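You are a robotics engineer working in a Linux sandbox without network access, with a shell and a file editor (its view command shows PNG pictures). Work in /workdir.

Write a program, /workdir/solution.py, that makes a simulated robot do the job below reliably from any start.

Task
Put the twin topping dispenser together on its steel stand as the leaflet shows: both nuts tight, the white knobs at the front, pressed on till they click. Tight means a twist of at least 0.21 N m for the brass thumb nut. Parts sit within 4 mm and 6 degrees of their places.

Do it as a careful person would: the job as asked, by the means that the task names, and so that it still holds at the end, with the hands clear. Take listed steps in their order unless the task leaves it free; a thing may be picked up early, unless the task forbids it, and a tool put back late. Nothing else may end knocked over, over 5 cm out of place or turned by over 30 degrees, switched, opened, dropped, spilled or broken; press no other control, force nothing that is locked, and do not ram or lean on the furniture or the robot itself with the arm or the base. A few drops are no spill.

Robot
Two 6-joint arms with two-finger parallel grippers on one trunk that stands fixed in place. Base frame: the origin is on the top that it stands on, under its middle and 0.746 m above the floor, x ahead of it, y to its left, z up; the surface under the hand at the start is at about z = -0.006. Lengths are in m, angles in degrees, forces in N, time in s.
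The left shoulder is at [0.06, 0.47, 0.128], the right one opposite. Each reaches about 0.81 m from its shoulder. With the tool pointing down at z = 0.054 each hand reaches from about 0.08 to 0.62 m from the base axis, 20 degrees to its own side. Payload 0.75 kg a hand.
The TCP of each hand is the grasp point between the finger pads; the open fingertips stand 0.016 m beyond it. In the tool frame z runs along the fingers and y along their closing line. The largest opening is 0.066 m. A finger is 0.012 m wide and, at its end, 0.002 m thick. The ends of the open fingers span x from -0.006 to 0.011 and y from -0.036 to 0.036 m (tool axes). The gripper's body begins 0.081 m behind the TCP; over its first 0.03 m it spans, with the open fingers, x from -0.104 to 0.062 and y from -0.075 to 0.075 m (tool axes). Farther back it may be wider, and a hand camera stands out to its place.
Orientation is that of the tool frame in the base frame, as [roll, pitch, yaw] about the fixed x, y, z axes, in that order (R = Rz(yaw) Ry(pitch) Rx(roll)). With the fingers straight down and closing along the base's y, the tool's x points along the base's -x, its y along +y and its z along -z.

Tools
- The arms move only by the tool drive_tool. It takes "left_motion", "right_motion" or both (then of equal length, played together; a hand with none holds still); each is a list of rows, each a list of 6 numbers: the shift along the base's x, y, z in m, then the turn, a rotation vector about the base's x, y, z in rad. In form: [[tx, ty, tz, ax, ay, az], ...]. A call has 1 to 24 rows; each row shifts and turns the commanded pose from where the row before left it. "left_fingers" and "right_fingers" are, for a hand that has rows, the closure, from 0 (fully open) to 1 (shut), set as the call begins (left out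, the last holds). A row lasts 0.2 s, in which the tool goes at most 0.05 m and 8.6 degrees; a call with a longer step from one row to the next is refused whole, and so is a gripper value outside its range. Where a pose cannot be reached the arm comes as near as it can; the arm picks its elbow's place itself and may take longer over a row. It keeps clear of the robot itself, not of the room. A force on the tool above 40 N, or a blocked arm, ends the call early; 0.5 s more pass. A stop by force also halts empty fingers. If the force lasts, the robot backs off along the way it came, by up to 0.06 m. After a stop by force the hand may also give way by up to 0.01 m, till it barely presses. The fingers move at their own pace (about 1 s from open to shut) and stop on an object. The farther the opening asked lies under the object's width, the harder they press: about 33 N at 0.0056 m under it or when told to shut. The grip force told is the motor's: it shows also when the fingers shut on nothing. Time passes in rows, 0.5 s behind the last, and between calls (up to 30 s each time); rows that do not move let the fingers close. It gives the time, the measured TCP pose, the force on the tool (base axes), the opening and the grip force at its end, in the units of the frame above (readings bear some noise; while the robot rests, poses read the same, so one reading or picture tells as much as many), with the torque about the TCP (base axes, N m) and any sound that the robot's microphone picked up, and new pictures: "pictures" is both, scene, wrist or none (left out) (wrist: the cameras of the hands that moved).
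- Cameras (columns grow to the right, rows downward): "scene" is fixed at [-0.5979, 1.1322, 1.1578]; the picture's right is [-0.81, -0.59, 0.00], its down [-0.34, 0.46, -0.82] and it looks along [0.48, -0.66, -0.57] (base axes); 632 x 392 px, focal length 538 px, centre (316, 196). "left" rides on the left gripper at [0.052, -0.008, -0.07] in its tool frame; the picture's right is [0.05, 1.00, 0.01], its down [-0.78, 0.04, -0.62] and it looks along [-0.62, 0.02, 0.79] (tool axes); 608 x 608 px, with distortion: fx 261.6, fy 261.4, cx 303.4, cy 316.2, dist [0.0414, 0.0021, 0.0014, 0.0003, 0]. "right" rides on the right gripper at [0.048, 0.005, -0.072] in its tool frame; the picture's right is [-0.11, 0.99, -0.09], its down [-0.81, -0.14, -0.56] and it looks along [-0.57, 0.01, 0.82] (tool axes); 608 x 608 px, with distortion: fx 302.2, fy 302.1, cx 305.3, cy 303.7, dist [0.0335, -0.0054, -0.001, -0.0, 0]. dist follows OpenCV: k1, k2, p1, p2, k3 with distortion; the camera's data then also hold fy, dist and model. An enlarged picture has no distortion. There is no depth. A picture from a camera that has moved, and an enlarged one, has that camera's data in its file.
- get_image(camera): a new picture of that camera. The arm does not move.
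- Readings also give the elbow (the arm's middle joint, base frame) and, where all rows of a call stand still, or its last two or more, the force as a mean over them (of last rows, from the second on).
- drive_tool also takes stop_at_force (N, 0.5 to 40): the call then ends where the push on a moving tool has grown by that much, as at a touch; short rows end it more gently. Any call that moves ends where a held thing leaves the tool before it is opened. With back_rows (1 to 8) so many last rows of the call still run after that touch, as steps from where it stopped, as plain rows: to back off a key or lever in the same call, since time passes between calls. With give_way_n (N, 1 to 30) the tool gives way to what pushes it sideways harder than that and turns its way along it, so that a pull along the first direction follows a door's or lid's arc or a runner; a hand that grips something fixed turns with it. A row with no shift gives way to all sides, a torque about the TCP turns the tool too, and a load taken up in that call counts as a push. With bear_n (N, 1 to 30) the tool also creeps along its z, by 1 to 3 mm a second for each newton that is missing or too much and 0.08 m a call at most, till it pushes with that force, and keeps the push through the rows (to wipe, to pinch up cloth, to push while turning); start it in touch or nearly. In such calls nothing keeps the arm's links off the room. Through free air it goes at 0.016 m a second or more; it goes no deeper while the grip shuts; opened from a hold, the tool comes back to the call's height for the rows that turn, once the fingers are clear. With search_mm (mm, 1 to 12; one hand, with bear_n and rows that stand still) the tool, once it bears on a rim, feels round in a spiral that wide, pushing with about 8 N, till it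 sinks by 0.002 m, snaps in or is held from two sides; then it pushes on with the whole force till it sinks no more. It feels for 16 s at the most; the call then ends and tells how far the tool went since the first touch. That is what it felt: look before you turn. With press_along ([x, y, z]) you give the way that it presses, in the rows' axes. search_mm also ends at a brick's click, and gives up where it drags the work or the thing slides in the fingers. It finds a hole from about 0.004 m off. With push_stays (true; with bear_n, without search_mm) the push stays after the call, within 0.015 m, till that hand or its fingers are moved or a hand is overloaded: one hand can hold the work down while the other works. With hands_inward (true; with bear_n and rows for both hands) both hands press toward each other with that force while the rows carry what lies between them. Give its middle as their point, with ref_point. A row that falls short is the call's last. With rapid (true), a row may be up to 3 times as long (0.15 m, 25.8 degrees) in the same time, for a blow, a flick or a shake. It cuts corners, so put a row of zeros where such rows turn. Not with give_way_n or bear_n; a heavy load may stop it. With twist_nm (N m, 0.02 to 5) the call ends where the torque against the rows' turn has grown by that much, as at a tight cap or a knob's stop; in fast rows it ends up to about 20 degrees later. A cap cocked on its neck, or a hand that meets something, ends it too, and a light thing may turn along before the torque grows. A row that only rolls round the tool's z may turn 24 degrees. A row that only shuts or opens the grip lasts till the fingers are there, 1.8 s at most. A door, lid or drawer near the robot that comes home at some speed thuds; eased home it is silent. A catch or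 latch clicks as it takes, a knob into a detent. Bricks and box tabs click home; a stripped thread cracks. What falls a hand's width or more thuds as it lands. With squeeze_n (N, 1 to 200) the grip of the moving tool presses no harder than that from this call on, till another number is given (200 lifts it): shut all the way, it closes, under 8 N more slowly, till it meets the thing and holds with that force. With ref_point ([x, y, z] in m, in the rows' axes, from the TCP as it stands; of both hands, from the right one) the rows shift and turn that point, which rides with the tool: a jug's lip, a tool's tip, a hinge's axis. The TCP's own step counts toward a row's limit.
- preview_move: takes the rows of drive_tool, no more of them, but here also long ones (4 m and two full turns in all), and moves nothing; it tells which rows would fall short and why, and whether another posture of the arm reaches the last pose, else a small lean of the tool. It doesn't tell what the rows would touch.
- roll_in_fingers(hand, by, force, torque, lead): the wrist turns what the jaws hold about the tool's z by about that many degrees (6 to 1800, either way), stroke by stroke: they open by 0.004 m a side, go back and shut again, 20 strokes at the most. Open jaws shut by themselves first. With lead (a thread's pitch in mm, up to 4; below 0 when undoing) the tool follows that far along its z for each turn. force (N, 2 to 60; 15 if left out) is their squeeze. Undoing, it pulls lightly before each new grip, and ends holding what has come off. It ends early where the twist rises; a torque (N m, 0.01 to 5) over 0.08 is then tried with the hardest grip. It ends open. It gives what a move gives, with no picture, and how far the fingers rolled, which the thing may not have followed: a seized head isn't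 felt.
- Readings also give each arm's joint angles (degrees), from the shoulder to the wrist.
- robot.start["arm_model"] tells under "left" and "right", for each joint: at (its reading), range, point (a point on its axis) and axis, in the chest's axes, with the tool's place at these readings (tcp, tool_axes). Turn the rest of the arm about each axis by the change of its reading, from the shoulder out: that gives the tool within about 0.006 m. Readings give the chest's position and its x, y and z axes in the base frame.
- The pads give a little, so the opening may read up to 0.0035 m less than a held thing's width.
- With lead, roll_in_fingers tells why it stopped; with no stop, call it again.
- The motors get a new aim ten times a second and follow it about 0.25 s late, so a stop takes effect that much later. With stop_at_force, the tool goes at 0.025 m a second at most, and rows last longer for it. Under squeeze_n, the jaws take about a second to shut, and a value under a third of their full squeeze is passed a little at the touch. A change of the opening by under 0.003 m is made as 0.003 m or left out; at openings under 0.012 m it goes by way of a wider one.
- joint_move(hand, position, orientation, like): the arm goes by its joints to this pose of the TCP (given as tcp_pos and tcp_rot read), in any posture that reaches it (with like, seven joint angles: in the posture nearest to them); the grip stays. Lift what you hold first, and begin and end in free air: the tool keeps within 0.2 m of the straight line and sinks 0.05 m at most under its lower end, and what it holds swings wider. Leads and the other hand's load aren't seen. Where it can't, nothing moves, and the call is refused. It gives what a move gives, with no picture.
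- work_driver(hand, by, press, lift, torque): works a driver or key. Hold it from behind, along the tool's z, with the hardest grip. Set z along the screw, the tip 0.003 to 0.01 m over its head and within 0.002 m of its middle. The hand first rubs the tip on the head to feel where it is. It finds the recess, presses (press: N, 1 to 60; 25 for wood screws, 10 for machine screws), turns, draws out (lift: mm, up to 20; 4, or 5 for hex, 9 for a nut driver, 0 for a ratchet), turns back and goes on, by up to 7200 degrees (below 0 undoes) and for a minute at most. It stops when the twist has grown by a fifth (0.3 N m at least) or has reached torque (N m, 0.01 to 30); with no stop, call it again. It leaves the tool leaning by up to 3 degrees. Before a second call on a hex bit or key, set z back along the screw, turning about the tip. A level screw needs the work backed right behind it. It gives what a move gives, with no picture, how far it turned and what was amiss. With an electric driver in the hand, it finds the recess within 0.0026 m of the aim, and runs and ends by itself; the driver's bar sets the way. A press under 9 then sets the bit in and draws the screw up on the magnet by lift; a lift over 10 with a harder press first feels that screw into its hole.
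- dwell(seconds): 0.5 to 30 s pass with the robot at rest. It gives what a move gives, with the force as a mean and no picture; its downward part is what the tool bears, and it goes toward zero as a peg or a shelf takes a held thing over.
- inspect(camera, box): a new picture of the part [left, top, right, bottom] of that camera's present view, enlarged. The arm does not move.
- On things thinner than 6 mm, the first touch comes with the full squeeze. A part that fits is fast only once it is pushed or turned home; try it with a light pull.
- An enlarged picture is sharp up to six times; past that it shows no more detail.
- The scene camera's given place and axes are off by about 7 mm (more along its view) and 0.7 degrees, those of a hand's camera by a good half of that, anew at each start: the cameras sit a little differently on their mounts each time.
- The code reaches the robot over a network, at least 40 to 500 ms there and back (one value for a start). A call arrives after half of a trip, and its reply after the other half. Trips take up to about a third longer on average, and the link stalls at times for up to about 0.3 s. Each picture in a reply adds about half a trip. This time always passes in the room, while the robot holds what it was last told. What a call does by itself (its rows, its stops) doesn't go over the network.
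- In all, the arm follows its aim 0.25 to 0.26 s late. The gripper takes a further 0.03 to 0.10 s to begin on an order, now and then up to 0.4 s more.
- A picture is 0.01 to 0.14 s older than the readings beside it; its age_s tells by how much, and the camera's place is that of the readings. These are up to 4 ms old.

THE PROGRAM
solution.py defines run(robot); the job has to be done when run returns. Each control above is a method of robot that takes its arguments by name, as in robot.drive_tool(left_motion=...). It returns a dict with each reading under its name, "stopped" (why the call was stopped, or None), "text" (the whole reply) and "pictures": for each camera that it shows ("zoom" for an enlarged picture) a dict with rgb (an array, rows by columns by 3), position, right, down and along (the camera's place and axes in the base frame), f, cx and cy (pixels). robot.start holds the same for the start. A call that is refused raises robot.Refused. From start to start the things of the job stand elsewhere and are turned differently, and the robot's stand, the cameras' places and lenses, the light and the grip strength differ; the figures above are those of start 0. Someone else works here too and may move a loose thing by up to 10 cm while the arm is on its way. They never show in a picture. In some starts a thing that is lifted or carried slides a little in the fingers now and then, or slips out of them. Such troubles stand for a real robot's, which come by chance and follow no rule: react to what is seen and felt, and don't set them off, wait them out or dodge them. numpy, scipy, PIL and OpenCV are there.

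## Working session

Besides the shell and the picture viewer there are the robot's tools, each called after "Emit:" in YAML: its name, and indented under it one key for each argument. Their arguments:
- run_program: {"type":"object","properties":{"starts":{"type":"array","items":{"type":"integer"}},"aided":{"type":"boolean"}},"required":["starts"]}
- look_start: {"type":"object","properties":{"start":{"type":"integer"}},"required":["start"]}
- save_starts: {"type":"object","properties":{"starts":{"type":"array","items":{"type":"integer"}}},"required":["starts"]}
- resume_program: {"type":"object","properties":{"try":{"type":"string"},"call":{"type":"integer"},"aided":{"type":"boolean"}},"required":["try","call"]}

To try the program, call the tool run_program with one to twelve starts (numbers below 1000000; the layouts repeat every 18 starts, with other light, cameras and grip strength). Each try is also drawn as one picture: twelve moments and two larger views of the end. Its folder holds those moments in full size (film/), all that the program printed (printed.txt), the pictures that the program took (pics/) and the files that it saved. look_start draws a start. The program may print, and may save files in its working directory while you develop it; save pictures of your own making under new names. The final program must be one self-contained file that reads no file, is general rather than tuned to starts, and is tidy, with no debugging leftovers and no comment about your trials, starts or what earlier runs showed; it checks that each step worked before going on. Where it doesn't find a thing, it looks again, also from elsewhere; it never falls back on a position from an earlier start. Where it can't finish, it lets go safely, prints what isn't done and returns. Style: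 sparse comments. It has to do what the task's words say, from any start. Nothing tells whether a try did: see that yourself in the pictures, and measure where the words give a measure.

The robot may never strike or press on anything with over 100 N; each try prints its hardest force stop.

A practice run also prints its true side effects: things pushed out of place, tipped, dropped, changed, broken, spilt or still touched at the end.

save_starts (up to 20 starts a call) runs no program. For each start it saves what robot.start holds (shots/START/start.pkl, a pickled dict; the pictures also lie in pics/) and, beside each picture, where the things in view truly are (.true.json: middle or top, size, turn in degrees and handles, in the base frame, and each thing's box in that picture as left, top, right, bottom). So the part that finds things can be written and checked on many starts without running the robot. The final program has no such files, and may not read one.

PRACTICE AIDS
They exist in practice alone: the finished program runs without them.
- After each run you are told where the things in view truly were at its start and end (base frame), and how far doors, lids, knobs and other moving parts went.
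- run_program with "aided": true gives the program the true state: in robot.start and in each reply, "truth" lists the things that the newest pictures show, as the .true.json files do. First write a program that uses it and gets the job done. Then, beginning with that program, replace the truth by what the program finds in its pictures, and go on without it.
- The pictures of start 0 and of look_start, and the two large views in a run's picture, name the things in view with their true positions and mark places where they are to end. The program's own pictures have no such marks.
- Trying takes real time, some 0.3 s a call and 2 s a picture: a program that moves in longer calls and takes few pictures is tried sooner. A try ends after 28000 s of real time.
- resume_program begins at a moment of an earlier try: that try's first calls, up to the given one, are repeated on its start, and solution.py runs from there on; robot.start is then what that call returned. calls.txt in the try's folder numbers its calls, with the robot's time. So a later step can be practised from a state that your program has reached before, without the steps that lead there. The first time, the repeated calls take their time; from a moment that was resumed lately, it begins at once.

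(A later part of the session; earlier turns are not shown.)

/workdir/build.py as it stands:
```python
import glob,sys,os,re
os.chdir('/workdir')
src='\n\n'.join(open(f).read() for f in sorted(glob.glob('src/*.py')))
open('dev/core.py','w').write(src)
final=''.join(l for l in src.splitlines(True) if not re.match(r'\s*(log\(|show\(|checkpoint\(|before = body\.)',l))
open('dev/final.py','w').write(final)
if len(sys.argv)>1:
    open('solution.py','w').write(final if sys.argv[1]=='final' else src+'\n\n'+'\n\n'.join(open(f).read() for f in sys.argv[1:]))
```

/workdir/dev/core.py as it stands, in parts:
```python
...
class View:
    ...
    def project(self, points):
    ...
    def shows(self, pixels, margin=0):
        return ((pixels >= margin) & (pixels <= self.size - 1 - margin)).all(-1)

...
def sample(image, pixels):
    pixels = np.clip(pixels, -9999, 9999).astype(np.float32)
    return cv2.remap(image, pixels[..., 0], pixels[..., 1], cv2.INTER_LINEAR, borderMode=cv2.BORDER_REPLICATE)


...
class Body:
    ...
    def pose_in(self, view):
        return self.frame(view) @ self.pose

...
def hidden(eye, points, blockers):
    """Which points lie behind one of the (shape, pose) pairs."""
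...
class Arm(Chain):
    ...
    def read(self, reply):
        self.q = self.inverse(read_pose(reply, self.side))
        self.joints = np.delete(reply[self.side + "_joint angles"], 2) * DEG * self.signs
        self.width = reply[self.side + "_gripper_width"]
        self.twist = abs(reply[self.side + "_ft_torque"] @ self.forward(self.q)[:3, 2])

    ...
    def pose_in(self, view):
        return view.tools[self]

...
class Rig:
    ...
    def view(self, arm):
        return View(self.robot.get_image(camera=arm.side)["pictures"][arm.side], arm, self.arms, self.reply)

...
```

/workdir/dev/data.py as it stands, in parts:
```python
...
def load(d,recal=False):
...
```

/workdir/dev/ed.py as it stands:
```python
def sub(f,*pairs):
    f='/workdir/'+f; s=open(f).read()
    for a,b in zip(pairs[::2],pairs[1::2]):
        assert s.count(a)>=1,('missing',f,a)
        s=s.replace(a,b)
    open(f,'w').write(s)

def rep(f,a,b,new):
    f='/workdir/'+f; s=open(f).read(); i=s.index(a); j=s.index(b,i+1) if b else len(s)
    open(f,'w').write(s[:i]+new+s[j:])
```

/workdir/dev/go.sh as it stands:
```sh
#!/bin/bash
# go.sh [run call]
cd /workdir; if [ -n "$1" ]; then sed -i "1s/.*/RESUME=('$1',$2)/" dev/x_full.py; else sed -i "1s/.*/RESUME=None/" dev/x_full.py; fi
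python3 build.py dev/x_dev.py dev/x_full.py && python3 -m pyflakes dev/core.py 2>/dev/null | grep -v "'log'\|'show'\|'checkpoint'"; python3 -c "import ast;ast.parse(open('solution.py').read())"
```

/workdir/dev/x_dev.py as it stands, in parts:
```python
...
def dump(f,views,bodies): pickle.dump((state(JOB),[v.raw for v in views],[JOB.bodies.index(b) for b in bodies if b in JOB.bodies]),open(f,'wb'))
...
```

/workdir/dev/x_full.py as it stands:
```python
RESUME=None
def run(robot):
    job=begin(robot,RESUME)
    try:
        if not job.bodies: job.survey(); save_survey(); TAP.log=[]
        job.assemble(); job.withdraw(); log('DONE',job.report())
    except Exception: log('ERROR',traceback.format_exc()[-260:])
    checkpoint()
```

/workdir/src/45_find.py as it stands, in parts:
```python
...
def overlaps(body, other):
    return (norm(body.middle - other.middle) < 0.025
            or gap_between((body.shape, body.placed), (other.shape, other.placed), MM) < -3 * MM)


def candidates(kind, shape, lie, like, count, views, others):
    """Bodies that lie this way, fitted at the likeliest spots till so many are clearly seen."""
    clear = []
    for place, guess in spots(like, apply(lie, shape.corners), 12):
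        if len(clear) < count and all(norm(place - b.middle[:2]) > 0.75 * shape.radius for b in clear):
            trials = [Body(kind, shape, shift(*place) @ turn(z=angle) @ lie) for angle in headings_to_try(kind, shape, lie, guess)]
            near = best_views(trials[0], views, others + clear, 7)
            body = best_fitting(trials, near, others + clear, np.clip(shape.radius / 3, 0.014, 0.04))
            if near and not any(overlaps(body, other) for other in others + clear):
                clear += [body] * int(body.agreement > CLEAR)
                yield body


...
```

```bash
cd /workdir && python3 - <<'E'
exec(open('/workdir/dev/ed.py').read())
sub('src/45_find.py','''def candidates(kind,''','''def in_sight(point, view, others):
    pixel = view.project(point)
    blockers = [(b.shape, b.pose_in(view)) for b in others] + view.links
    return view.shows(pixel, 5) and not sample(view.fingers, pixel[None, None]).any() and not hidden(view.eye, point[None], blockers)[0]


def candidates(kind,''','''            if near and not any(overlaps(body, other) for other in others + clear):
''','''            sightings = sum(in_sight(body.middle, view, others + clear) for view in near)
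            if sightings > (len(views) > 4) and not any(overlaps(body, other) for other in others + clear):
''')
E
python3 build.py; cd dev; cat t_find.py
```

```text
from offline import *
cv2.setNumThreads(1)
core.log=lambda *a:None
for d in sys.argv[1:]:
    j=at(d,35 if os.path.exists(f'/workdir/runs/{d}/c35.pkl') else 37); old=j.bodies; rig,V=load(d); V=V[:22]; C=top_colours(V,rig.table); j.bodies=[]; out=''; t0=time.time()
    for k,n in {'stand':1,**COUNTS}.items():
        f=find(j,k,n,C,V,tumbled=k=='nut' or 'T' in os.environ); j.bodies+=f; out+=f' {k}'+' MISSING'*(len(f)<n)
        for b in f:
            e=min([apart(b.pose,t.pose)[0] for t in old if t.kind==k] or [0]); out+=f'{b.agreement:.2f}'[1:]+(f'!!{e*1e3:.0f}' if e>.004 else '')
        if k=='bridge': j.bodies+=[b for b in old if b.kind=='leaflet']
    print(d,round(time.time()-t0),out,flush=True)
```

```bash
cd /workdir && sed -i 's/if sightings > (len(views) > 4) and/if sightings >= (2 if len(views) > 4 else 1) and/' src/45_find.py && python3 build.py && cd dev && (OMP_NUM_THREADS=1 timeout 570 python3 t_find.py 072_start126 072_start127 072_start128 067_start111 072_start130 067_start113 069_start114 069_start115 069_start116 > /tmp/m0.txt & OMP_NUM_THREADS=1 timeout 570 python3 t_find.py 069_start117 069_start118 070_start119 072_start138 070_start121 070_start122 070_start123 070_start124 072_start125 > /tmp/m1.txt; wait); cat /tmp/m0.txt /tmp/m1.txt
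```

```text
072_start126 23  stand.65 bridge.63 dish.48 wheel.60.56 nut.63.60 knob.60.57 lid.58.54 chute.58.53 hopper.57.56
072_start127 19  stand.69 bridge.62 dish.46 wheel.66.58 nut.65.64 knob.54.52 lid.54.51 chute.59.54 hopper.57.52
072_start128 16  stand.66 bridge.63 dish.52 wheel.65.58 nut.62.61 knob.58.55 lid.63.54 chute.56.47 hopper.61.52
067_start111 18  stand.68 bridge.57 dish.60 wheel.63.60 nut.66.63 knob.68.62 lid.57.56 chute.59.55 hopper.62.55
072_start130 21  stand.64 bridge.58 dish.53 wheel.63.59 nut.66.61 knob.61.61 lid.56.55 chute.54.48 hopper.50.49
067_start113 17  stand.70 bridge.64 dish.48 wheel.66.59 nut.68.50 knob.64.63 lid.63.60 chute.57.55 hopper.62.56
069_start114 22  stand.65 bridge.59 dish.48 wheel.64.56 nut.66.60 knob.57.57 lid.55.50 chute.51.49 hopper.58.52
069_start115 20  stand.69 bridge.61 dish.53 wheel.66.60 nut.66.62 knob.58.57 lid.54.52 chute.55.53 hopper.57.53
069_start116 18  stand.66 bridge.62 dish.48 wheel.63.62 nut.65.63 knob.62.55 lid.53.46!!628 chute.58.58 hopper.59.55
069_start117 28  stand.64 bridge.59 dish.45 wheel.61.55 nut.63.58 knob.57.52 lid.49.49 chute.58.51 hopper.58.48
069_start118 19  stand.61 bridge.57 dish.52 wheel.61.54 nut.61.57 knob.59.53 lid.54.47 chute.60.58 hopper.62.51
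070_start119 17  stand.70 bridge.65 dish.54 wheel.68.60 nut.65.59 knob.63.61 lid.59.55 chute.59.56 hopper.57.53
072_start138 19  stand.63 bridge.62 dish.46 wheel.61.55 nut.66.63 knob.61.58 lid.58.47 chute.61.53 hopper.67.57
070_start121 40  stand.56 bridge.58 dish.46 wheel.64.52 nut.60.58 knob.64.52 lid.59.48 chute.58.54 hopper MISSING.51
070_start122 16  stand.66 bridge.59 dish.55 wheel.62.60 nut.67.61 knob.62.60 lid.62.60 chute.55.52 hopper.58.56
070_start123 32  stand.63 bridge.58 dish.42 wheel.61.56 nut.65.54 knob.56.54 lid.57.48 chute.60.47 hopper.60.55
070_start124 21  stand.68 bridge.66 dish.52 wheel.69.62 nut.68.63 knob.61.49 lid.52.50 chute.57.57 hopper.69.53
072_start125 24  stand.62 bridge.56 dish.51 wheel.58.58 nut.64.64 knob.62.56 lid.60.57 chute.47.47 hopper.58.44
```

```bash
cd /workdir; python3 - <<'E'
import pickle
f='runs/072_start127/c982.pkl'; s=pickle.load(open(f,'rb')); sc,p=pickle.load(open('/tmp/leaf127.pkl','rb'))
s['bodies']=[('leaflet',sc,p,False) if b[0]=='leaflet' else b for b in s['bodies']]; pickle.dump(s,open(f,'wb'))
E
dev/go.sh 072_start127 982
```

```text
(no output)
```

Emit:
resume_program:
  try: "072_start127"
  call: 982

```text
start 127: the program ran to its end; ended at 2119 s after 82 calls; force stops 0; side effects: none; picture: runs/074_start127/film.png
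truly, at the start (base frame, m): spill dish middle [0.148, -0.291, 0.0], turned -80.0 degrees; dispenser bridge middle [0.261, 0.046, 0.006], turned 99.0 degrees; topping chute middle [0.033, 0.266, 0.017], turned -104.0 degrees; paddle wheel middle [0.356, 0.422, 0.01], turned -71.0 degrees; topping hopper middle [0.559, 0.331, 0.053], turned -73.0 degrees; hopper lid middle [0.544, 0.131, 0.004], turned 153.0 degrees; topping chute middle [0.491, -0.177, 0.017], turned 124.0 degrees; paddle wheel middle [0.327, -0.232, 0.01], turned -55.0 degrees; topping hopper middle [0.522, -0.327, 0.053], turned 134.0 degrees; hopper lid middle [0.502, -0.041, 0.004], turned 15.0 degrees; brass thumb nut middle [0.293, 0.282, -0.002], turned -86.0 degrees; paddle knob middle [0.238, 0.445, 0.012], turned -88.0 degrees; brass thumb nut middle [0.144, 0.001, -0.002], turned -12.0 degrees; paddle knob middle [0.244, 0.372, 0.012], turned 92.0 degrees; dispenser stand middle [0.374, 0.061, 0.053], turned -85.0 degrees; bridge rest middle [0.249, 0.049, -0.004], turned -85.0 degrees
truly, at the end (base frame, m): spill dish middle [0.375, 0.062, 0.013], turned 95.0 degrees; dispenser bridge middle [0.373, 0.062, 0.1], turned 95.0 degrees; topping hopper middle [0.368, 0.111, 0.187], turned -85.0 degrees; hopper lid middle [0.368, 0.111, 0.256], turned 95.0 degrees; topping chute middle [0.378, 0.011, 0.107], turned -84.0 degrees; topping hopper middle [0.378, 0.011, 0.187], turned 96.0 degrees; hopper lid middle [0.378, 0.01, 0.256], turned -84.0 degrees; paddle knob middle [0.334, 0.006, 0.132], turned -84.0 degrees; brass thumb nut middle [0.386, -0.065, 0.112], turned -70.0 degrees; paddle knob middle [0.323, 0.108, 0.132], turned -85.0 degrees; knob rest middle [0.241, 0.408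, -0.005], turned -85.0 degrees; wooden n letter middle [0.341, -0.789, 0.033], turned -85.0 degrees; wooden r letter middle [0.432, -0.781, 0.033], turned 95.0 degrees
1064 DONE The dispenser is put together.
```

```bash
cd /workdir && ls && ls runs | tail -8 && cat build.py && cat dev/go.sh && wc -l src/*
```

```text
build.py
dev
pics
runs
shots
solution.py
src
start0
072_start125
072_start126
072_start127
072_start128
072_start130
072_start138
073_start125
074_start127
import glob,sys,os,re
os.chdir('/workdir')
src='\n\n'.join(open(f).read() for f in sorted(glob.glob('src/*.py')))
open('dev/core.py','w').write(src)
final=''.join(l for l in src.splitlines(True) if not re.match(r'\s*(log\(|show\(|checkpoint\(|before = body\.)',l))
open('dev/final.py','w').write(final)
if len(sys.argv)>1:
    open('solution.py','w').write(final if sys.argv[1]=='final' else src+'\n\n'+'\n\n'.join(open(f).read() for f in sys.argv[1:]))
#!/bin/bash
# go.sh [run call]
cd /workdir; if [ -n "$1" ]; then sed -i "1s/.*/RESUME=('$1',$2)/" dev/x_full.py; else sed -i "1s/.*/RESUME=None/" dev/x_full.py; fi
python3 build.py dev/x_dev.py dev/x_full.py && python3 -m pyflakes dev/core.py 2>/dev/null | grep -v "'log'\|'show'\|'checkpoint'"; python3 -c "import ast;ast.parse(open('solution.py').read())"
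   177 src/10_geom.py
   150 src/20_views.py
   116 src/30_shapes.py
    98 src/32_parts.py
    32 src/35_robot.py
   188 src/40_fit.py
   259 src/45_find.py
   376 src/60_motion.py
   251 src/65_plan.py
   639 src/70_job.py
  2286 total
```

```bash
cd /workdir && dev/go.sh && head -3 dev/x_full.py && cat src/70_job.py
```

```text
RESUME=None
def run(robot):
    job=begin(robot,RESUME)
# ---------------------------------------------------------------- the job

# hand poses of the first look round: x, y to the arm's own side, z, then inward turn, pitch and roll in degrees
SURVEY = [(0.31, 0.48, 0.22, -10, -25, 10), (0.39, 0.44, 0.2, 40, 5, 0), (0.32, 0.41, 0.28, 90, -25, -10),
          (0.23, 0.38, 0.28, 130, -25, -5), (0.4, 0.18, 0.28, 140, -20, -15), (0.34, 0.11, 0.2, 75, 25, 0),
          (0.33, 0.29, 0.28, 50, -15, -20), (0.25, 0.15, 0.2, 30, 0, 10), (0.39, 0.14, 0.28, -50, -20, 15),
          (0.17, 0.21, 0.28, -10, -15, 5), (0.19, 0.2, 0.28, 20, -20, 10)]
SEARCHED = [(0.15, 0.25), (0.45, 0.35), (0.2, 0), (0.5, 0), (0.15, -0.25), (0.4, -0.35)]
# what each part sits on, its place in that one's frame and how deep it goes in, in mm
SEATS = {"dish": ("stand", (0, 0, 12.1), 4.5),
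         "bridge": ("stand", (0, 0, POST_TOP), STUD_TOP - POST_TOP),
         "nut": ("stand", (0, POST_Y, POST_TOP + 8), 12),
         "chute": ("bridge", (0, WINDOW_Y, -16), 24),
         "wheel": ("chute", (0, 0, 52.5), 22),
         "hopper": ("chute", (0, 0, 44), 10),
         "knob": ("wheel", (-44, 0, 0), 15),
         "lid": ("hopper", (0, 0, 117), 8)}
SIDE_NAMES = {0: "", 1: "left ", -1: "right "}
UNSEEN = 0.33
FASTENED = ("nut", "knob")
SEATED = np.array([0.4 * MM, 0.4 * MM, 0.2 * MM, 0.1 * DEG, 0.1 * DEG, 0.4 * DEG])
STANDING = np.array([MM, MM, 0.05 * MM, 0.01 * DEG, 0.01 * DEG, 0.5 * DEG])
THREAD, LEAD = 8.5 * MM, 1.5 * MM / (2 * np.pi)
STROKE = 158 * DEG
RUNNING_TWIST, TIGHT = 0.12, 0.32
FULL_SQUEEZE = 200
# how far the waist may be aimed ahead for a lasting push; a harder one is cut short by the robot
STEADY_LEAD = 7 * DEG


def slid_poses(body):
    """How a held part may have slid, turned or sunk between the fingers."""
    up, skew = body.holder.tool[2, :3], body.holder.grip.skew
    squarings = [turn(*share * skew * up) for share in (1, 0.7, 0.35) if skew]
    slides = [shift(x * MM, 0, z * MM) @ turn(y=angle * DEG) for angle in (0, -14, 14, -30, 30)
              for x, z in ((0, 0), (0, 7), (-7, 3), (7, 3))]
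    sinks = [shift(*-depth * MM * up) for depth in (13, 19, 25)]
    return [change @ body.pose for change in squarings + slides + sinks]


class Job(Rig):
    def __init__(self, robot):
        super().__init__(robot)
        self.stand, self.lenses, self.built = None, {}, {}
        self.last_seen, self.missed, self.moved_aside, self.faults = {}, collections.Counter(), set(), []

    def survey(self):
        for arm in sorted(self.arms, key=lambda a: -abs(a.tool[1, 3])):
            self.park(arm)
        views = []
        for pose in SURVEY:
            self.drive({arm: [arm.posture(*pose)] for arm in self.arms}, opening=OPENING)
            views += [self.view(arm) for arm in self.arms]
        self.lenses = {view.arm: view for view in views}
        self.table = calibrate(views, self.arms)
        colours = top_colours(views, self.table)
        self.scale = rough_scale(self.table, colours, views)
        self.bodies += find(self, "stand", 1, colours, views)
        if not self.bodies and not self.search("stand"):
            raise Failed("the stand is nowhere to be seen")
        self.stand = self.built["stand", 0] = self.bodies[0]
        for kind, count in COUNTS.items():
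            self.bodies += find(self, kind, count, colours, views, tumbled=kind == "nut")
            if kind == "bridge":
                self.refine_scale(views)
                self.bodies += find_leaflet(self.table, colours, views, self.stand)
        self.rests = [(Shape([box(*b.shape.high / MM + 18)]), b.pose) for b in self.bodies if b.kind in ("bridge", "knob")]
        self.knob_rest = find_rest(self.loose("knob"), self.table, views, self.bodies)
        log(self.scale, self.table, [(b.kind, round(b.agreement, 2)) for b in self.bodies])

    def refine_scale(self, views):
        for _ in range(4):
            self.scale = round(self.scale * growth(self.bodies, views, self.bodies), 4)
            for body in self.bodies:
                body.shape = shape_of(body.kind, self.scale)
                fit({body: LYING}, best_views(body, views, self.bodies, 9), self.bodies, 1.5 * MM, 0.5 * MM)

    def look_around(self, point, distance=0.36):
        """Views of the table around a point, from several sides."""
        views = []
        for arm in sorted(self.arms, key=lambda a: norm(a.shoulder - point)):
            options = list(sights(self, arm, point, distance, (45, 60, 75)))
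            chosen = []
            for _ in range(min(len(options), 4 - len(views))):
                chosen.append(max(options, key=lambda o: o[0][2] * np.prod([norm(o[0] - c[0]) for c in chosen])))
                self.park(self.other(arm))
                self.travel(arm, chosen[-1][1], opening=OPENING)
                views.append(self.view(arm))
        return views

    def search(self, kind):
        """Looks for a missing part where it was last, then all over the table. Tells whether it was found."""
        last = self.last_seen.get(kind, (0.3, 0))
        for place in [last] + sorted(SEARCHED, key=lambda place: norm(np.subtract(place, last))):
            views = self.look_around(np.r_[place, self.table])
            found = views and find(self, kind, 1, top_colours(views, self.table), views, tumbled=True)
            if found:
                views += self.look_around(found[0].middle, 0.28)
                found = find(self, kind, 1, top_colours(views, self.table), views, tumbled=True)
            log("search", len(views), [(b.pose[:3, 3], b.pose[2, :3], b.agreement) for b in found])
            show("search", views, found)
            if found:
                self.bodies += found
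                return True
        return False

    def faces_as_thought(self, knob):
        """Looks at one end of a loose knob and corrects which way round it is taken to lie."""
        point, axis = knob.pose[:3, 3], knob.pose[:3, 0]
        blockers = self.fixtures + [(b.shape, b.placed) for b in self.bodies if b is not knob]
        options = [(abs(sight @ axis) - norm(arm.shoulder - point) / 2, arm, q) for arm in self.arms for distance in (0.25, 0.34)
                   for sight, q in sights(self, arm, point, distance, (35, 45, 55, 65))
                   if not hidden(point + distance * sight, point[None], blockers)[0]]
        if not options:
            return True
        _, arm, q = max(options, key=lambda option: option[0])
        self.park(self.other(arm))
        self.travel(arm, q, opening=OPENING)
        view = self.close_view(arm, self.lenses[arm], point, 0.07)
        self.confirm(knob, view)
        if bored_end(knob, view) > 0:
            return True
        knob.pose = knob.pose @ turn(z=np.pi)
        return False

    def confirm(self, body, view):
        before = body.pose
        fit({body: LYING}, [view], self.bodies)
        log("look", between(before, body.pose), agreement(body, [view], self.bodies))
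        show("look", [view], [body])
        if agreement(body, [view], self.bodies) < min(0.4, 0.75 * body.agreement):
            raise Lost(body, "has been moved")

    def loose(self, kind):
        return [b for b in self.bodies if b.kind == kind and b not in self.built.values()]

    def support(self, kind, side):
        below = SEATS[kind][0]
        return self.built[below, 0 if below in ("stand", "bridge") else side]

    def seat(self, kind, side):
        place = np.array(SEATS[kind][1]) * [1, side, 1]
        return self.support(kind, side).placed @ shift(*place * MM * self.scale)

    def way_out(self, kind):
        """The direction in which a part leaves its seat."""
        return -self.stand.pose[:3, 0] if kind == "knob" else UP

    def plan(self, body, side):
        seats = [self.seat(body.kind, side) @ T for T in same_poses(body.kind)]
        return transfers(self, body, seats, shift(*self.way_out(body.kind) * (SEATS[body.kind][2] * MM * self.scale + 0.022)))

    def close_on(self, body, arm, grip):
        """Goes in on a body from just before it and grips it."""
        self.move(arm, body.placed @ grip.backed(0.006), opening=grip.opening(12 * MM))
        self.reach(arm, body.placed @ grip.backed(0.006), 3 * MM)
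        self.move(arm, shift(z=MM) @ body.placed @ grip.pose, 0.2)
        self.reach(arm, body.placed @ grip.pose)
        self.set_fingers(arm, 0, squeeze_n=FULL_SQUEEZE)
        log("width", arm.width, grip.width, between(body.placed @ grip.pose, arm.tool))
        if not -4 * MM < arm.width - grip.width < 4 * MM + grip.slack:
            self.back_off(arm, grip, 12 * MM)
            return False
        return True

    def back_off(self, arm, grip, play=7 * MM):
        self.set_fingers(arm, grip.opening(play))
        self.move(arm, arm.tool @ shift(z=-grip.depth - 0.025))

    def look_at_held(self, arm):
        body, views = arm.held, [self.view(arm)]
        before = body.placed
        fit({body: ADRIFT / 2}, views, self.bodies, 3 * MM, 0.4 * MM)
        seen, nearest = agreement(body, views, self.bodies), body.pose
        if seen < 0.4 and refit(body, slid_poses(body), views, self.bodies, 0.6) < 0.5:
            body.pose = nearest
            if arm.width < 4 * MM and seen < 0.2:
                raise Lost(arm.let_go(), "is not in the fingers")
        log("held", between(before, body.placed), agreement(body, views, self.bodies))
        show("held", views, [body])

    def pick(self, body, arm, grip):
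        self.park(self.other(arm))
        self.travel(arm, arm.readings(body.pose @ grip.backed(0.03)), opening=OPENING)
        self.confirm(body, self.view(arm))
        self.setbacks.append(body.pose @ grip.pose)
        if not self.close_on(body, arm, grip):
            raise Lost(body, "was not gripped")
        self.setbacks.pop()
        freed = levered(self, body)
        arm.take(body, grip)
        if freed is not None:
            self.lever_out(arm, freed)
        else:
            self.move(arm, shift(z=0.035) @ arm.tool if body.placed[2, 3] > 0.07 else lifted(arm.tool), 0.3)
        self.look_at_held(arm)

    def lever_out(self, arm, freed):
        """Levers a knob out from between the rails, and makes sure that its rest stays behind."""
        start, rest = arm.tool, self.knob_rest
        self.move(arm, freed @ inv(arm.held.pose), 0.2, touching=True)
        self.move(arm, shift(z=0.03) @ arm.tool, 0.15)
        beside = [shift(*across * rest.pose[:2, 1], 0.045) @ start for across in (-0.012, 0.012)]
        self.move(arm, max(beside, key=lambda tool: self.clearance(arm, arm.readings(tool))), 0.3)
        views = [self.view(arm)]
        left, taken = (best_fitting([Body("rest", rest.shape, T @ rest.pose @ turn(z=angle * DEG)) for angle in range(-9, 10, 3)],
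                                    views, self.bodies, 0.012) for T in (np.eye(4), arm.tool @ inv(start)))
        log("rest", left.agreement, taken.agreement, between(rest.pose, left.pose))
        show("rest", views, [left, taken])
        if taken.agreement > max(left.agreement + 0.04, UNSEEN):
            self.move(arm, start, 0.1, touching=True)
            arm.let_go()
            self.back_off(arm, arm.grip)
            raise Failed("a knob sticks in its rest")
        for knob in self.loose("knob"):
            if not knob.holder and apart(knob.pose, rest.pose)[0] < 0.055 and left.agreement > UNSEEN:
                knob.pose = left.pose @ inv(rest.pose) @ knob.pose
        rest.pose = left.pose if left.agreement > UNSEEN else rest.pose

    def put_down(self, arm, pose):
        body = arm.held
        self.travel(arm, arm.readings(lifted(pose @ arm.grip.pose)))
        self.look_at_held(arm)
        pose = stepped(pose, between(pose, body.placed) * np.eye(6)[5])
        self.move(arm, shift(z=8 * MM) @ pose @ inv(body.pose), 0.2)
        self.move(arm, shift(z=-MM) @ pose @ inv(body.pose), 0.08, touching=True)
        arm.let_go()
        body.pose = shift(*(body.pose - pose)[:2, 3]) @ pose
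        self.back_off(arm, arm.grip)

    def free_hands(self):
        """Draws both hands back from the work and lays aside what they hold."""
        for arm in sorted(self.arms, key=lambda a: bool(a.held)):
            close = self.clearance(arm, arm.q) < 0.01
            if close and not arm.held:
                self.set_fingers(arm, arm.width + 0.01)
                self.move(arm, arm.tool @ shift(z=-0.045), 0.2, touching=True)
            if close and arm.held:
                away = self.way_out(arm.held.kind) if arm.tool[2, 3] > 0.1 else UP
                self.move(arm, shift(*0.04 * away) @ arm.tool, 0.1, touching=True)
            if arm.held:
                self.park(self.other(arm))
                self.put_down(arm, resting_pose(self, arm))

    def built_spreads(self):
        return {b: SEATED if b.holder else STANDING for b in self.built.values()}

    def watch(self, watcher, stations, spots, radius):
        """Close views of the spots from each of these joint angles."""
        views = []
        for q in stations:
            if np.abs(q - watcher.q).max() > 3 * DEG:
                self.travel(watcher, q, opening=OPENING)
            views += [self.close_view(watcher, self.lenses[watcher], spot, radius) for spot in spots]
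        return views

    def measure(self, arm, support, spots, radius, stations):
        """Finds how the thing in an arm's hand stands to the dispenser, with the other arm looking on."""
        body, views = arm.held, self.watch(self.other(arm), stations, spots, radius) + [self.view(arm)]
        before = body.placed, support.placed
        if refit(body, slid_poses(body), views, self.bodies) < UNSEEN:
            show("unseen", views, [body, support])
            raise Failed(f"a {body.kind} has shifted in the fingers")
        fit({**self.built_spreads(), body: ADRIFT}, views, self.bodies, 1.5 * MM, 0.25 * MM, steady=False)
        log("measure", between(before[0], body.placed), between(before[1], support.placed), [round(agreement(b, [v], self.bodies), 2) for b in (body, support) for v in views])
        show("measure", views, [body, support])

    def lower_in(self, body, side, arm, pose):
        """Lines a part up over its seat and lets it down; a nut only as far as the thread."""
        kind, support = body.kind, self.support(body.kind, side)
        short = THREAD * self.scale * (kind == "nut")
        entry = SEATS[kind][2] * MM * self.scale - short
        seat = inv(support.placed) @ shift(z=short) @ pose
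        self.travel(arm, arm.readings(shift(z=short + entry + 0.022) @ pose @ inv(body.pose)))
        self.move(arm, shift(z=short + entry + 0.012) @ pose @ inv(body.pose))
        ends = {"dish": (-0.07, 0.07), "bridge": (-0.11, 0.11)}.get(kind, (0,))
        spots = apply(support.placed @ seat, [(0, y, 0) for y in ends]) + UP * entry
        stations = viewpoints(self, self.other(arm), [body, support], spots, 0.065)
        corners = np.array(rectangle(*np.minimum(body.shape.high[:2], [0.025, 0.125]), 0))
< truncated lines 283-365 >
...efit(nut, [seat @ shift(z=z * MM) for z in (9, 6, 3, 0)], views, self.bodies, 1) < UNSEEN:
                raise Lost(nut, "fell off its stud")
            raised = np.clip((nut.pose - seat)[2, 3], 0, THREAD)
            log("anew", raised / MM)
        self.faults.append("a nut does not get tight")

    def slide_on(self, knob, side, arm, pose):
        """Lines a knob up with its shaft and works it on, with a light hand, up to its catch."""
        wheel, entry = self.support("knob", side), SEATS["knob"][2] * MM * self.scale
        seat = inv(wheel.placed) @ pose
        self.travel(arm, arm.readings(pose @ shift(-entry - 0.022) @ inv(knob.pose)))
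        self.move(arm, pose @ shift(-entry - 0.01) @ inv(knob.pose))
        spots = [apply(wheel.placed, (wheel.shape.low[0], 0, 0))]
        stations = viewpoints(self, self.other(arm), [knob, wheel], spots, 0.04)
        for _ in range(3):
            self.measure(arm, wheel, spots, 0.06, stations)
            home = wheel.placed @ seat
            self.settle(arm, home @ shift(-entry - 4 * MM) @ inv(knob.pose), 1.5 * MM)
            for gap in (entry + MM, entry - 4 * MM):
                point = knob.placed[:3, 3]
                self.drive({arm: [arm.q + arm.steering(point) @ (apply(home, (-gap, 0, 0)) - point)]}, 0.06, touching=True)
            for push in (1.5, 1.5, 2, 2, 3, 3):
                self.work_along(arm, knob.placed[:3, 3], home, push)
                log("slide", push, apply(inv(home), knob.placed[:3, 3]))
                if apply(inv(home), knob.placed[:3, 3])[0] > -1.5 * MM:
                    self.work_along(arm, knob.placed[:3, 3], home, 2)
                    break
            self.measure(arm, wheel, spots, 0.06, stations[-1:])
            log("on", apply(inv(wheel.holder.placed), knob.placed[:3, 3]) / self.scale)
            if apply(inv(wheel.holder.placed), knob.placed[:3, 3])[0] > (SEATS["knob"][1][0] - 2.5) * MM * self.scale:
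                return
            self.move(arm, home @ shift(-entry - 0.01) @ inv(knob.pose), 0.1, touching=True)
        raise Failed("a knob does not go onto its shaft")

    def hold_down(self, helper, side, pushed):
        """Takes hold of a hopper, if one can be reached clear of the other arm. Tells the grip."""
        for hopper in (self.built["hopper", side], self.built["hopper", -side]):
            if grip := steadying_grip(self, helper, hopper, pushed):
                self.travel(helper, helper.readings(hopper.placed @ grip.backed(0.03)), opening=OPENING)
                return grip if self.close_on(hopper, helper, grip) else None

    def press_home(self, knob, side, arm, helped):
        """Presses a knob ever harder, rocking it so that it cannot bind, till it clicks or the stand gives way."""
        helper, clicks, inward, point = self.other(arm), self.clicks, -self.way_out("knob"), knob.placed[:3, 3]
        loads = {arm: arm.give(point) @ (inward - 0.25 * UP)}
        grip = helped and self.hold_down(helper, side, arm.q + 24 * loads[arm])
        if grip:
            loads[helper] = helper.give(helper.tool[:3, 3]) @ -UP
        pivot = shift(*point) @ turn(z=heading(self.stand.pose))
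        rocking = [arm.readings(pivot @ turn(y=w.real) @ turn(z=w.imag) @ inv(pivot) @ arm.tool) - arm.q for w in spiral(3.5 * DEG, 2)]
        at_ease, steady = {a: a.at_ease for a in loads}, STEADY_LEAD / abs(loads[arm][0])
        for push in (9, 11, 13, 14.5, 16, 17.5, 19, 21, 23, 25, 27):
            aims = {a: at_ease[a] + min(push, steady) * loads[a] for a in loads}
            rows = {a: a.rows_to(aims[a], 5) for a in loads}
            shove = np.clip(push - steady, 0, 10) * loads[arm] * [1, 0, 0, 0, 0, 0]
            rows[arm] += arm.rows_through(aims[arm] + (rocking + [shove] * 3))
            self.play(rows)
            advance = (knob.placed[:3, 3] - point) @ inward
            log("push", push, steady, apply(inv(self.built["chute", side].placed), knob.placed[:3, 3]) / self.scale)
            if self.clicks > clicks or advance > 0.012:
                break
        at_ease[arm] += arm.steering(point) @ inward * max(advance - 5 * MM, 0)
        self.play({a: a.rows_to(at_ease[a], 8) for a in loads})
        if grip:
            self.back_off(helper, grip, 12 * MM)

    def click_on(self, knob, side, arm, pose):
        """Presses a knob onto its shaft: with one hand first, then with the other holding the dispenser down."""
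        seat, clicks = inv(self.stand.pose) @ pose, self.clicks
        for helped in (False, True, True):
            self.slide_on(knob, side, arm, self.stand.pose @ seat)
            if self.clicks == clicks:
                self.press_home(knob, side, arm, helped)
            if self.clicks > clicks:
                return
            self.move(arm, shift(*0.035 * self.way_out("knob")) @ arm.tool, 0.1, touching=True)
            self.locate_stand([self.view(a) for a in self.arms])
        raise Failed("a knob does not click")

    def locate_stand(self, views):
        """Finds the stand again, as it may have been pushed."""
        stand = self.stand
        trials = [Body("stand", stand.shape, stand.pose @ turn(z=angle * DEG)) for angle in range(-9, 10)]
        others = [b for b in self.bodies if b is not stand]
        found = best_fitting(trials, views, others, 0.03)
        log("stand", between(stand.pose, found.pose), found.agreement, agreement(stand, views, others))
        if found.agreement > max(SURE, agreement(stand, views, others) + 0.1):
            stand.pose = found.pose
        show("stand", views, [stand])
        self.level_built()

    def level_built(self):
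        """What is built lies flat, and within the play of its seats, once no hand bears on it."""
        for (kind, side), body in self.built.items():
            if body.holder and kind != "knob":
                seat, play = inv(body.holder.placed) @ self.seat(kind, side), np.array([1 + (kind == "wheel"), 1, 1]) * MM
                roll = np.arctan2(body.pose[2, 1], body.pose[2, 2]) * (kind == "wheel")
                body.pose = (seat @ shift(*np.clip((body.pose - seat)[:3, 3], -play, play))
                             @ turn(z=np.clip(heading(body.pose), -DEG, DEG)) @ turn(x=roll))

    def sits_right(self, kind, side, views):
        body, released = self.built[kind, side], self.built[kind, side].pose
        self.level_built()
        seat = inv(body.holder.placed) @ self.seat(kind, side)
        rolls = range(0, 60, 12) if kind == "wheel" else [0]
        refit(body, [seat @ turn(x=roll * DEG) for roll in rolls] + [released], views, self.bodies, 0.6)
        fit({**self.built_spreads(), body: ADRIFT}, views, self.bodies, 1.5 * MM, 0.25 * MM, steady=False)
        miss, body.agreement = between(seat, body.pose), agreement(body, views, self.bodies, 0.8 * MM)
        askew = np.arccos(body.pose[0, 0]) if kind == "wheel" else norm(miss[3:])
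        log("seated", miss, body.agreement)
        show("seated", views, [body, body.holder])
        if kind in FASTENED:
            return body.agreement > UNSEEN and norm(miss[:3]) < 5 * MM
        return body.agreement > UNSEEN and norm(miss[:3]) < 3.5 * MM and miss[2] < 2 * MM and askew < 4.5 * DEG

    def check(self, kind, side, arm):
        """Looks whether a part sits in its seat. If not, it counts as loose again, unless it is fastened."""
        body, watcher = self.built[kind, side], self.other(arm)
        spots, radius = [self.seat(kind, side)[:3, 3]], max(0.07, body.shape.radius)
        views = self.watch(watcher, [watcher.q], spots, radius) + [self.view(arm)]
        right = self.sits_right(kind, side, views)
        if not right:
            self.locate_stand([self.view(a) for a in self.arms])
            views += self.watch(watcher, viewpoints(self, watcher, body.stack()[:2], spots, radius, 3), spots, radius)
            right = self.sits_right(kind, side, views)
        if kind in FASTENED:
            self.faults += [] if right else [f"a {kind} is fast, but not seen in its place"]
            body.pose = inv(body.holder.placed) @ self.seat(kind, side)
        elif not right:
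            self.built.pop((kind, side)).hand_to(None)
            raise Lost(body, "is not in its seat") if body.agreement < UNSEEN else Failed(f"a {kind} does not sit right")
        self.level_built()

    def open_sides(self, kind):
        return [side for side in ((0,) if COUNTS[kind] == 1 else (1, -1)) if (kind, side) not in self.built]

    def imagined(self, body, side):
        """The job as it will stand with this part in its seat."""
        ahead, seated = copy.copy(self), Body(body.kind, body.shape, self.seat(body.kind, side))
        ahead.built = {**self.built, (body.kind, side): seated}
        ahead.bodies = [seated if b is body else b for b in self.bodies]
        return ahead

    def choose(self, kind):
        """The part of a kind to be moved next, the side that it is for, and the transfers that take it there."""
        options = []
        for body, side in itertools.product(self.loose(kind), self.open_sides(kind)):
            chain, cost = self.plan(body, side)
            ahead = self.imagined(body, side)
            twin = sum(ahead.plan(*pair)[1] for pair in zip(ahead.loose(kind), ahead.open_sides(kind)) if chain)
            farther_first = -apart(chain[-1].pose, shift(*chain[-1].arm.shoulder))[0] if chain else 0
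            options.append((cost + min(twin, 1000) + 3 * farther_first, body, side, chain))
        return min(options, key=lambda option: option[0])[1:]

    def stranded(self):
        """The first loose part that no hand could bring to its seat when its turn comes."""
        ahead = self
        for kind in SEATS:
            while ahead.open_sides(kind):
                if not ahead.loose(kind):
                    return None
                body, side, chain = ahead.choose(kind)
                if not chain:
                    return body
                ahead = ahead.imagined(body, side)

    def way_to_the_open(self, body, crowded):
        places = [pose for pose in interim_poses(self, body) if pose[0, 3] < 0.42 and apart(pose, crowded.pose)[0] > 0.15]
        return transfers(self, body, places, shift(z=0.04), askew=not body.fallen)[0] if places else []

    def make_room(self, body):
        """Moves a part that is hard to get at into the open, or else one that is in its way. Tells whether it could."""
        others = sorted((b for kind in SEATS for b in self.loose(kind)), key=lambda b: apart(b.pose, body.pose)[0] - b.shape.high[2])
        for mover in [body] + [b for b in others if b is not body][:3]:
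            for arm, grip, pose in [] if mover in self.moved_aside else self.way_to_the_open(mover, body):
                log("== room", body.kind, mover.kind, arm.side, pose[:3, 3])
                self.pick(mover, arm, grip)
                self.put_down(arm, pose)
                self.moved_aside.add(mover)
                return True
        return False

    def install(self, kind):
        """Puts a part of this kind in its seat, or else one transfer nearer to it."""
        if not self.loose(kind):
            raise Failed(f"a {kind} is nowhere to be seen")
        body, side, chain = self.choose(kind)
        if not chain:
            raise Lost(body, "is out of both hands' reach")
        (arm, grip, pose), *later = chain
        log("==", kind, side, arm.side, len(later), "lean", np.arccos(-grip.pose[2, 2]) / DEG, grip.width, (arm.readings(pose @ grip.pose) / DEG).round().tolist())
        if kind == "knob" and not self.faces_as_thought(body):
            return
        self.pick(body, arm, grip)
        self.setbacks.append(pose @ grip.pose)
        if later:
            self.put_down(arm, pose)
        else:
            self.put_in(body, side, arm, pose)
        self.setbacks.pop()

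    def put_in(self, body, side, arm, pose):
        kind = body.kind
        if kind == "knob":
            self.click_on(body, side, arm, pose)
        else:
            self.lower_in(body, side, arm, pose)
        if kind == "nut":
            self.screw_on(body, side, arm)
        else:
            arm.let_go()
        self.back_off(arm, arm.grip)
        body.pose = min((body.pose @ T for T in same_poses(kind) if kind != "wheel"),
                        key=lambda T: apart(T, self.seat(kind, side))[1], default=body.pose)
        body.hand_to(self.support(kind, side))
        self.built[kind, side] = body
        if kind in FASTENED:
            self.locate_stand([self.view(a) for a in self.arms])
        self.check(kind, side, arm)
        if kind == "knob":
            self.check("hopper", side, arm)

    def prepare(self, due):
        """Sees to it that every part is known and within reach. One that isn't found is looked for again when it is due."""
        for kind in SEATS:
            while len(self.loose(kind)) < len(self.open_sides(kind)) and (kind == due or not self.missed[kind]):
                checkpoint()
                if not self.search(kind):
                    self.missed[kind] += 1
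                    break
        for _ in range(4):
            if not (body := self.stranded()) or not self.make_room(body):
                break

    def assemble(self):
        tries, trouble = collections.Counter(), None
        while kinds := [kind for kind in SEATS if self.open_sides(kind)]:
            checkpoint()
            due = kinds[0]
            if tries[due] > 4 + 4 * COUNTS[due] or self.missed[due] > 2:
                raise Failed(trouble or f"too many tries with a {due}")
            try:
                if trouble:
                    self.free_hands()
                    self.locate_stand(self.look_around(self.stand.pose[:3, 3]))
                if trouble or not tries:
                    self.prepare(due)
                self.install(due)
                trouble = None
            except Exception as mishap:
                log("FAILED", mishap if isinstance(mishap, Failed) else traceback.format_exc()[-500:])
                trouble = mishap
                if isinstance(mishap, Lost):
                    self.bodies.remove(mishap.body)
                    self.last_seen[mishap.body.kind] = mishap.body.pose[:2, 3]
            tries[due] += 1

    def withdraw(self):
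        """Lays aside what the hands still hold and parks them, as far as that can be done."""
        for arm in self.arms * 2:
                self.free_hands()
                self.park(arm)

    def report(self):
        undone = [f"the {SIDE_NAMES[side]}{kind} is not in place" for kind in SEATS for side in self.open_sides(kind)]
        return "Not done: " + "; ".join(self.faults + undone) if self.faults or undone else "The dispenser is put together."


def run(robot):
    job = Job(robot)
    try:
        job.survey()
        job.assemble()
    except Exception as trouble:
        job.faults.append(str(trouble))
    job.withdraw()
    print(job.report())
```

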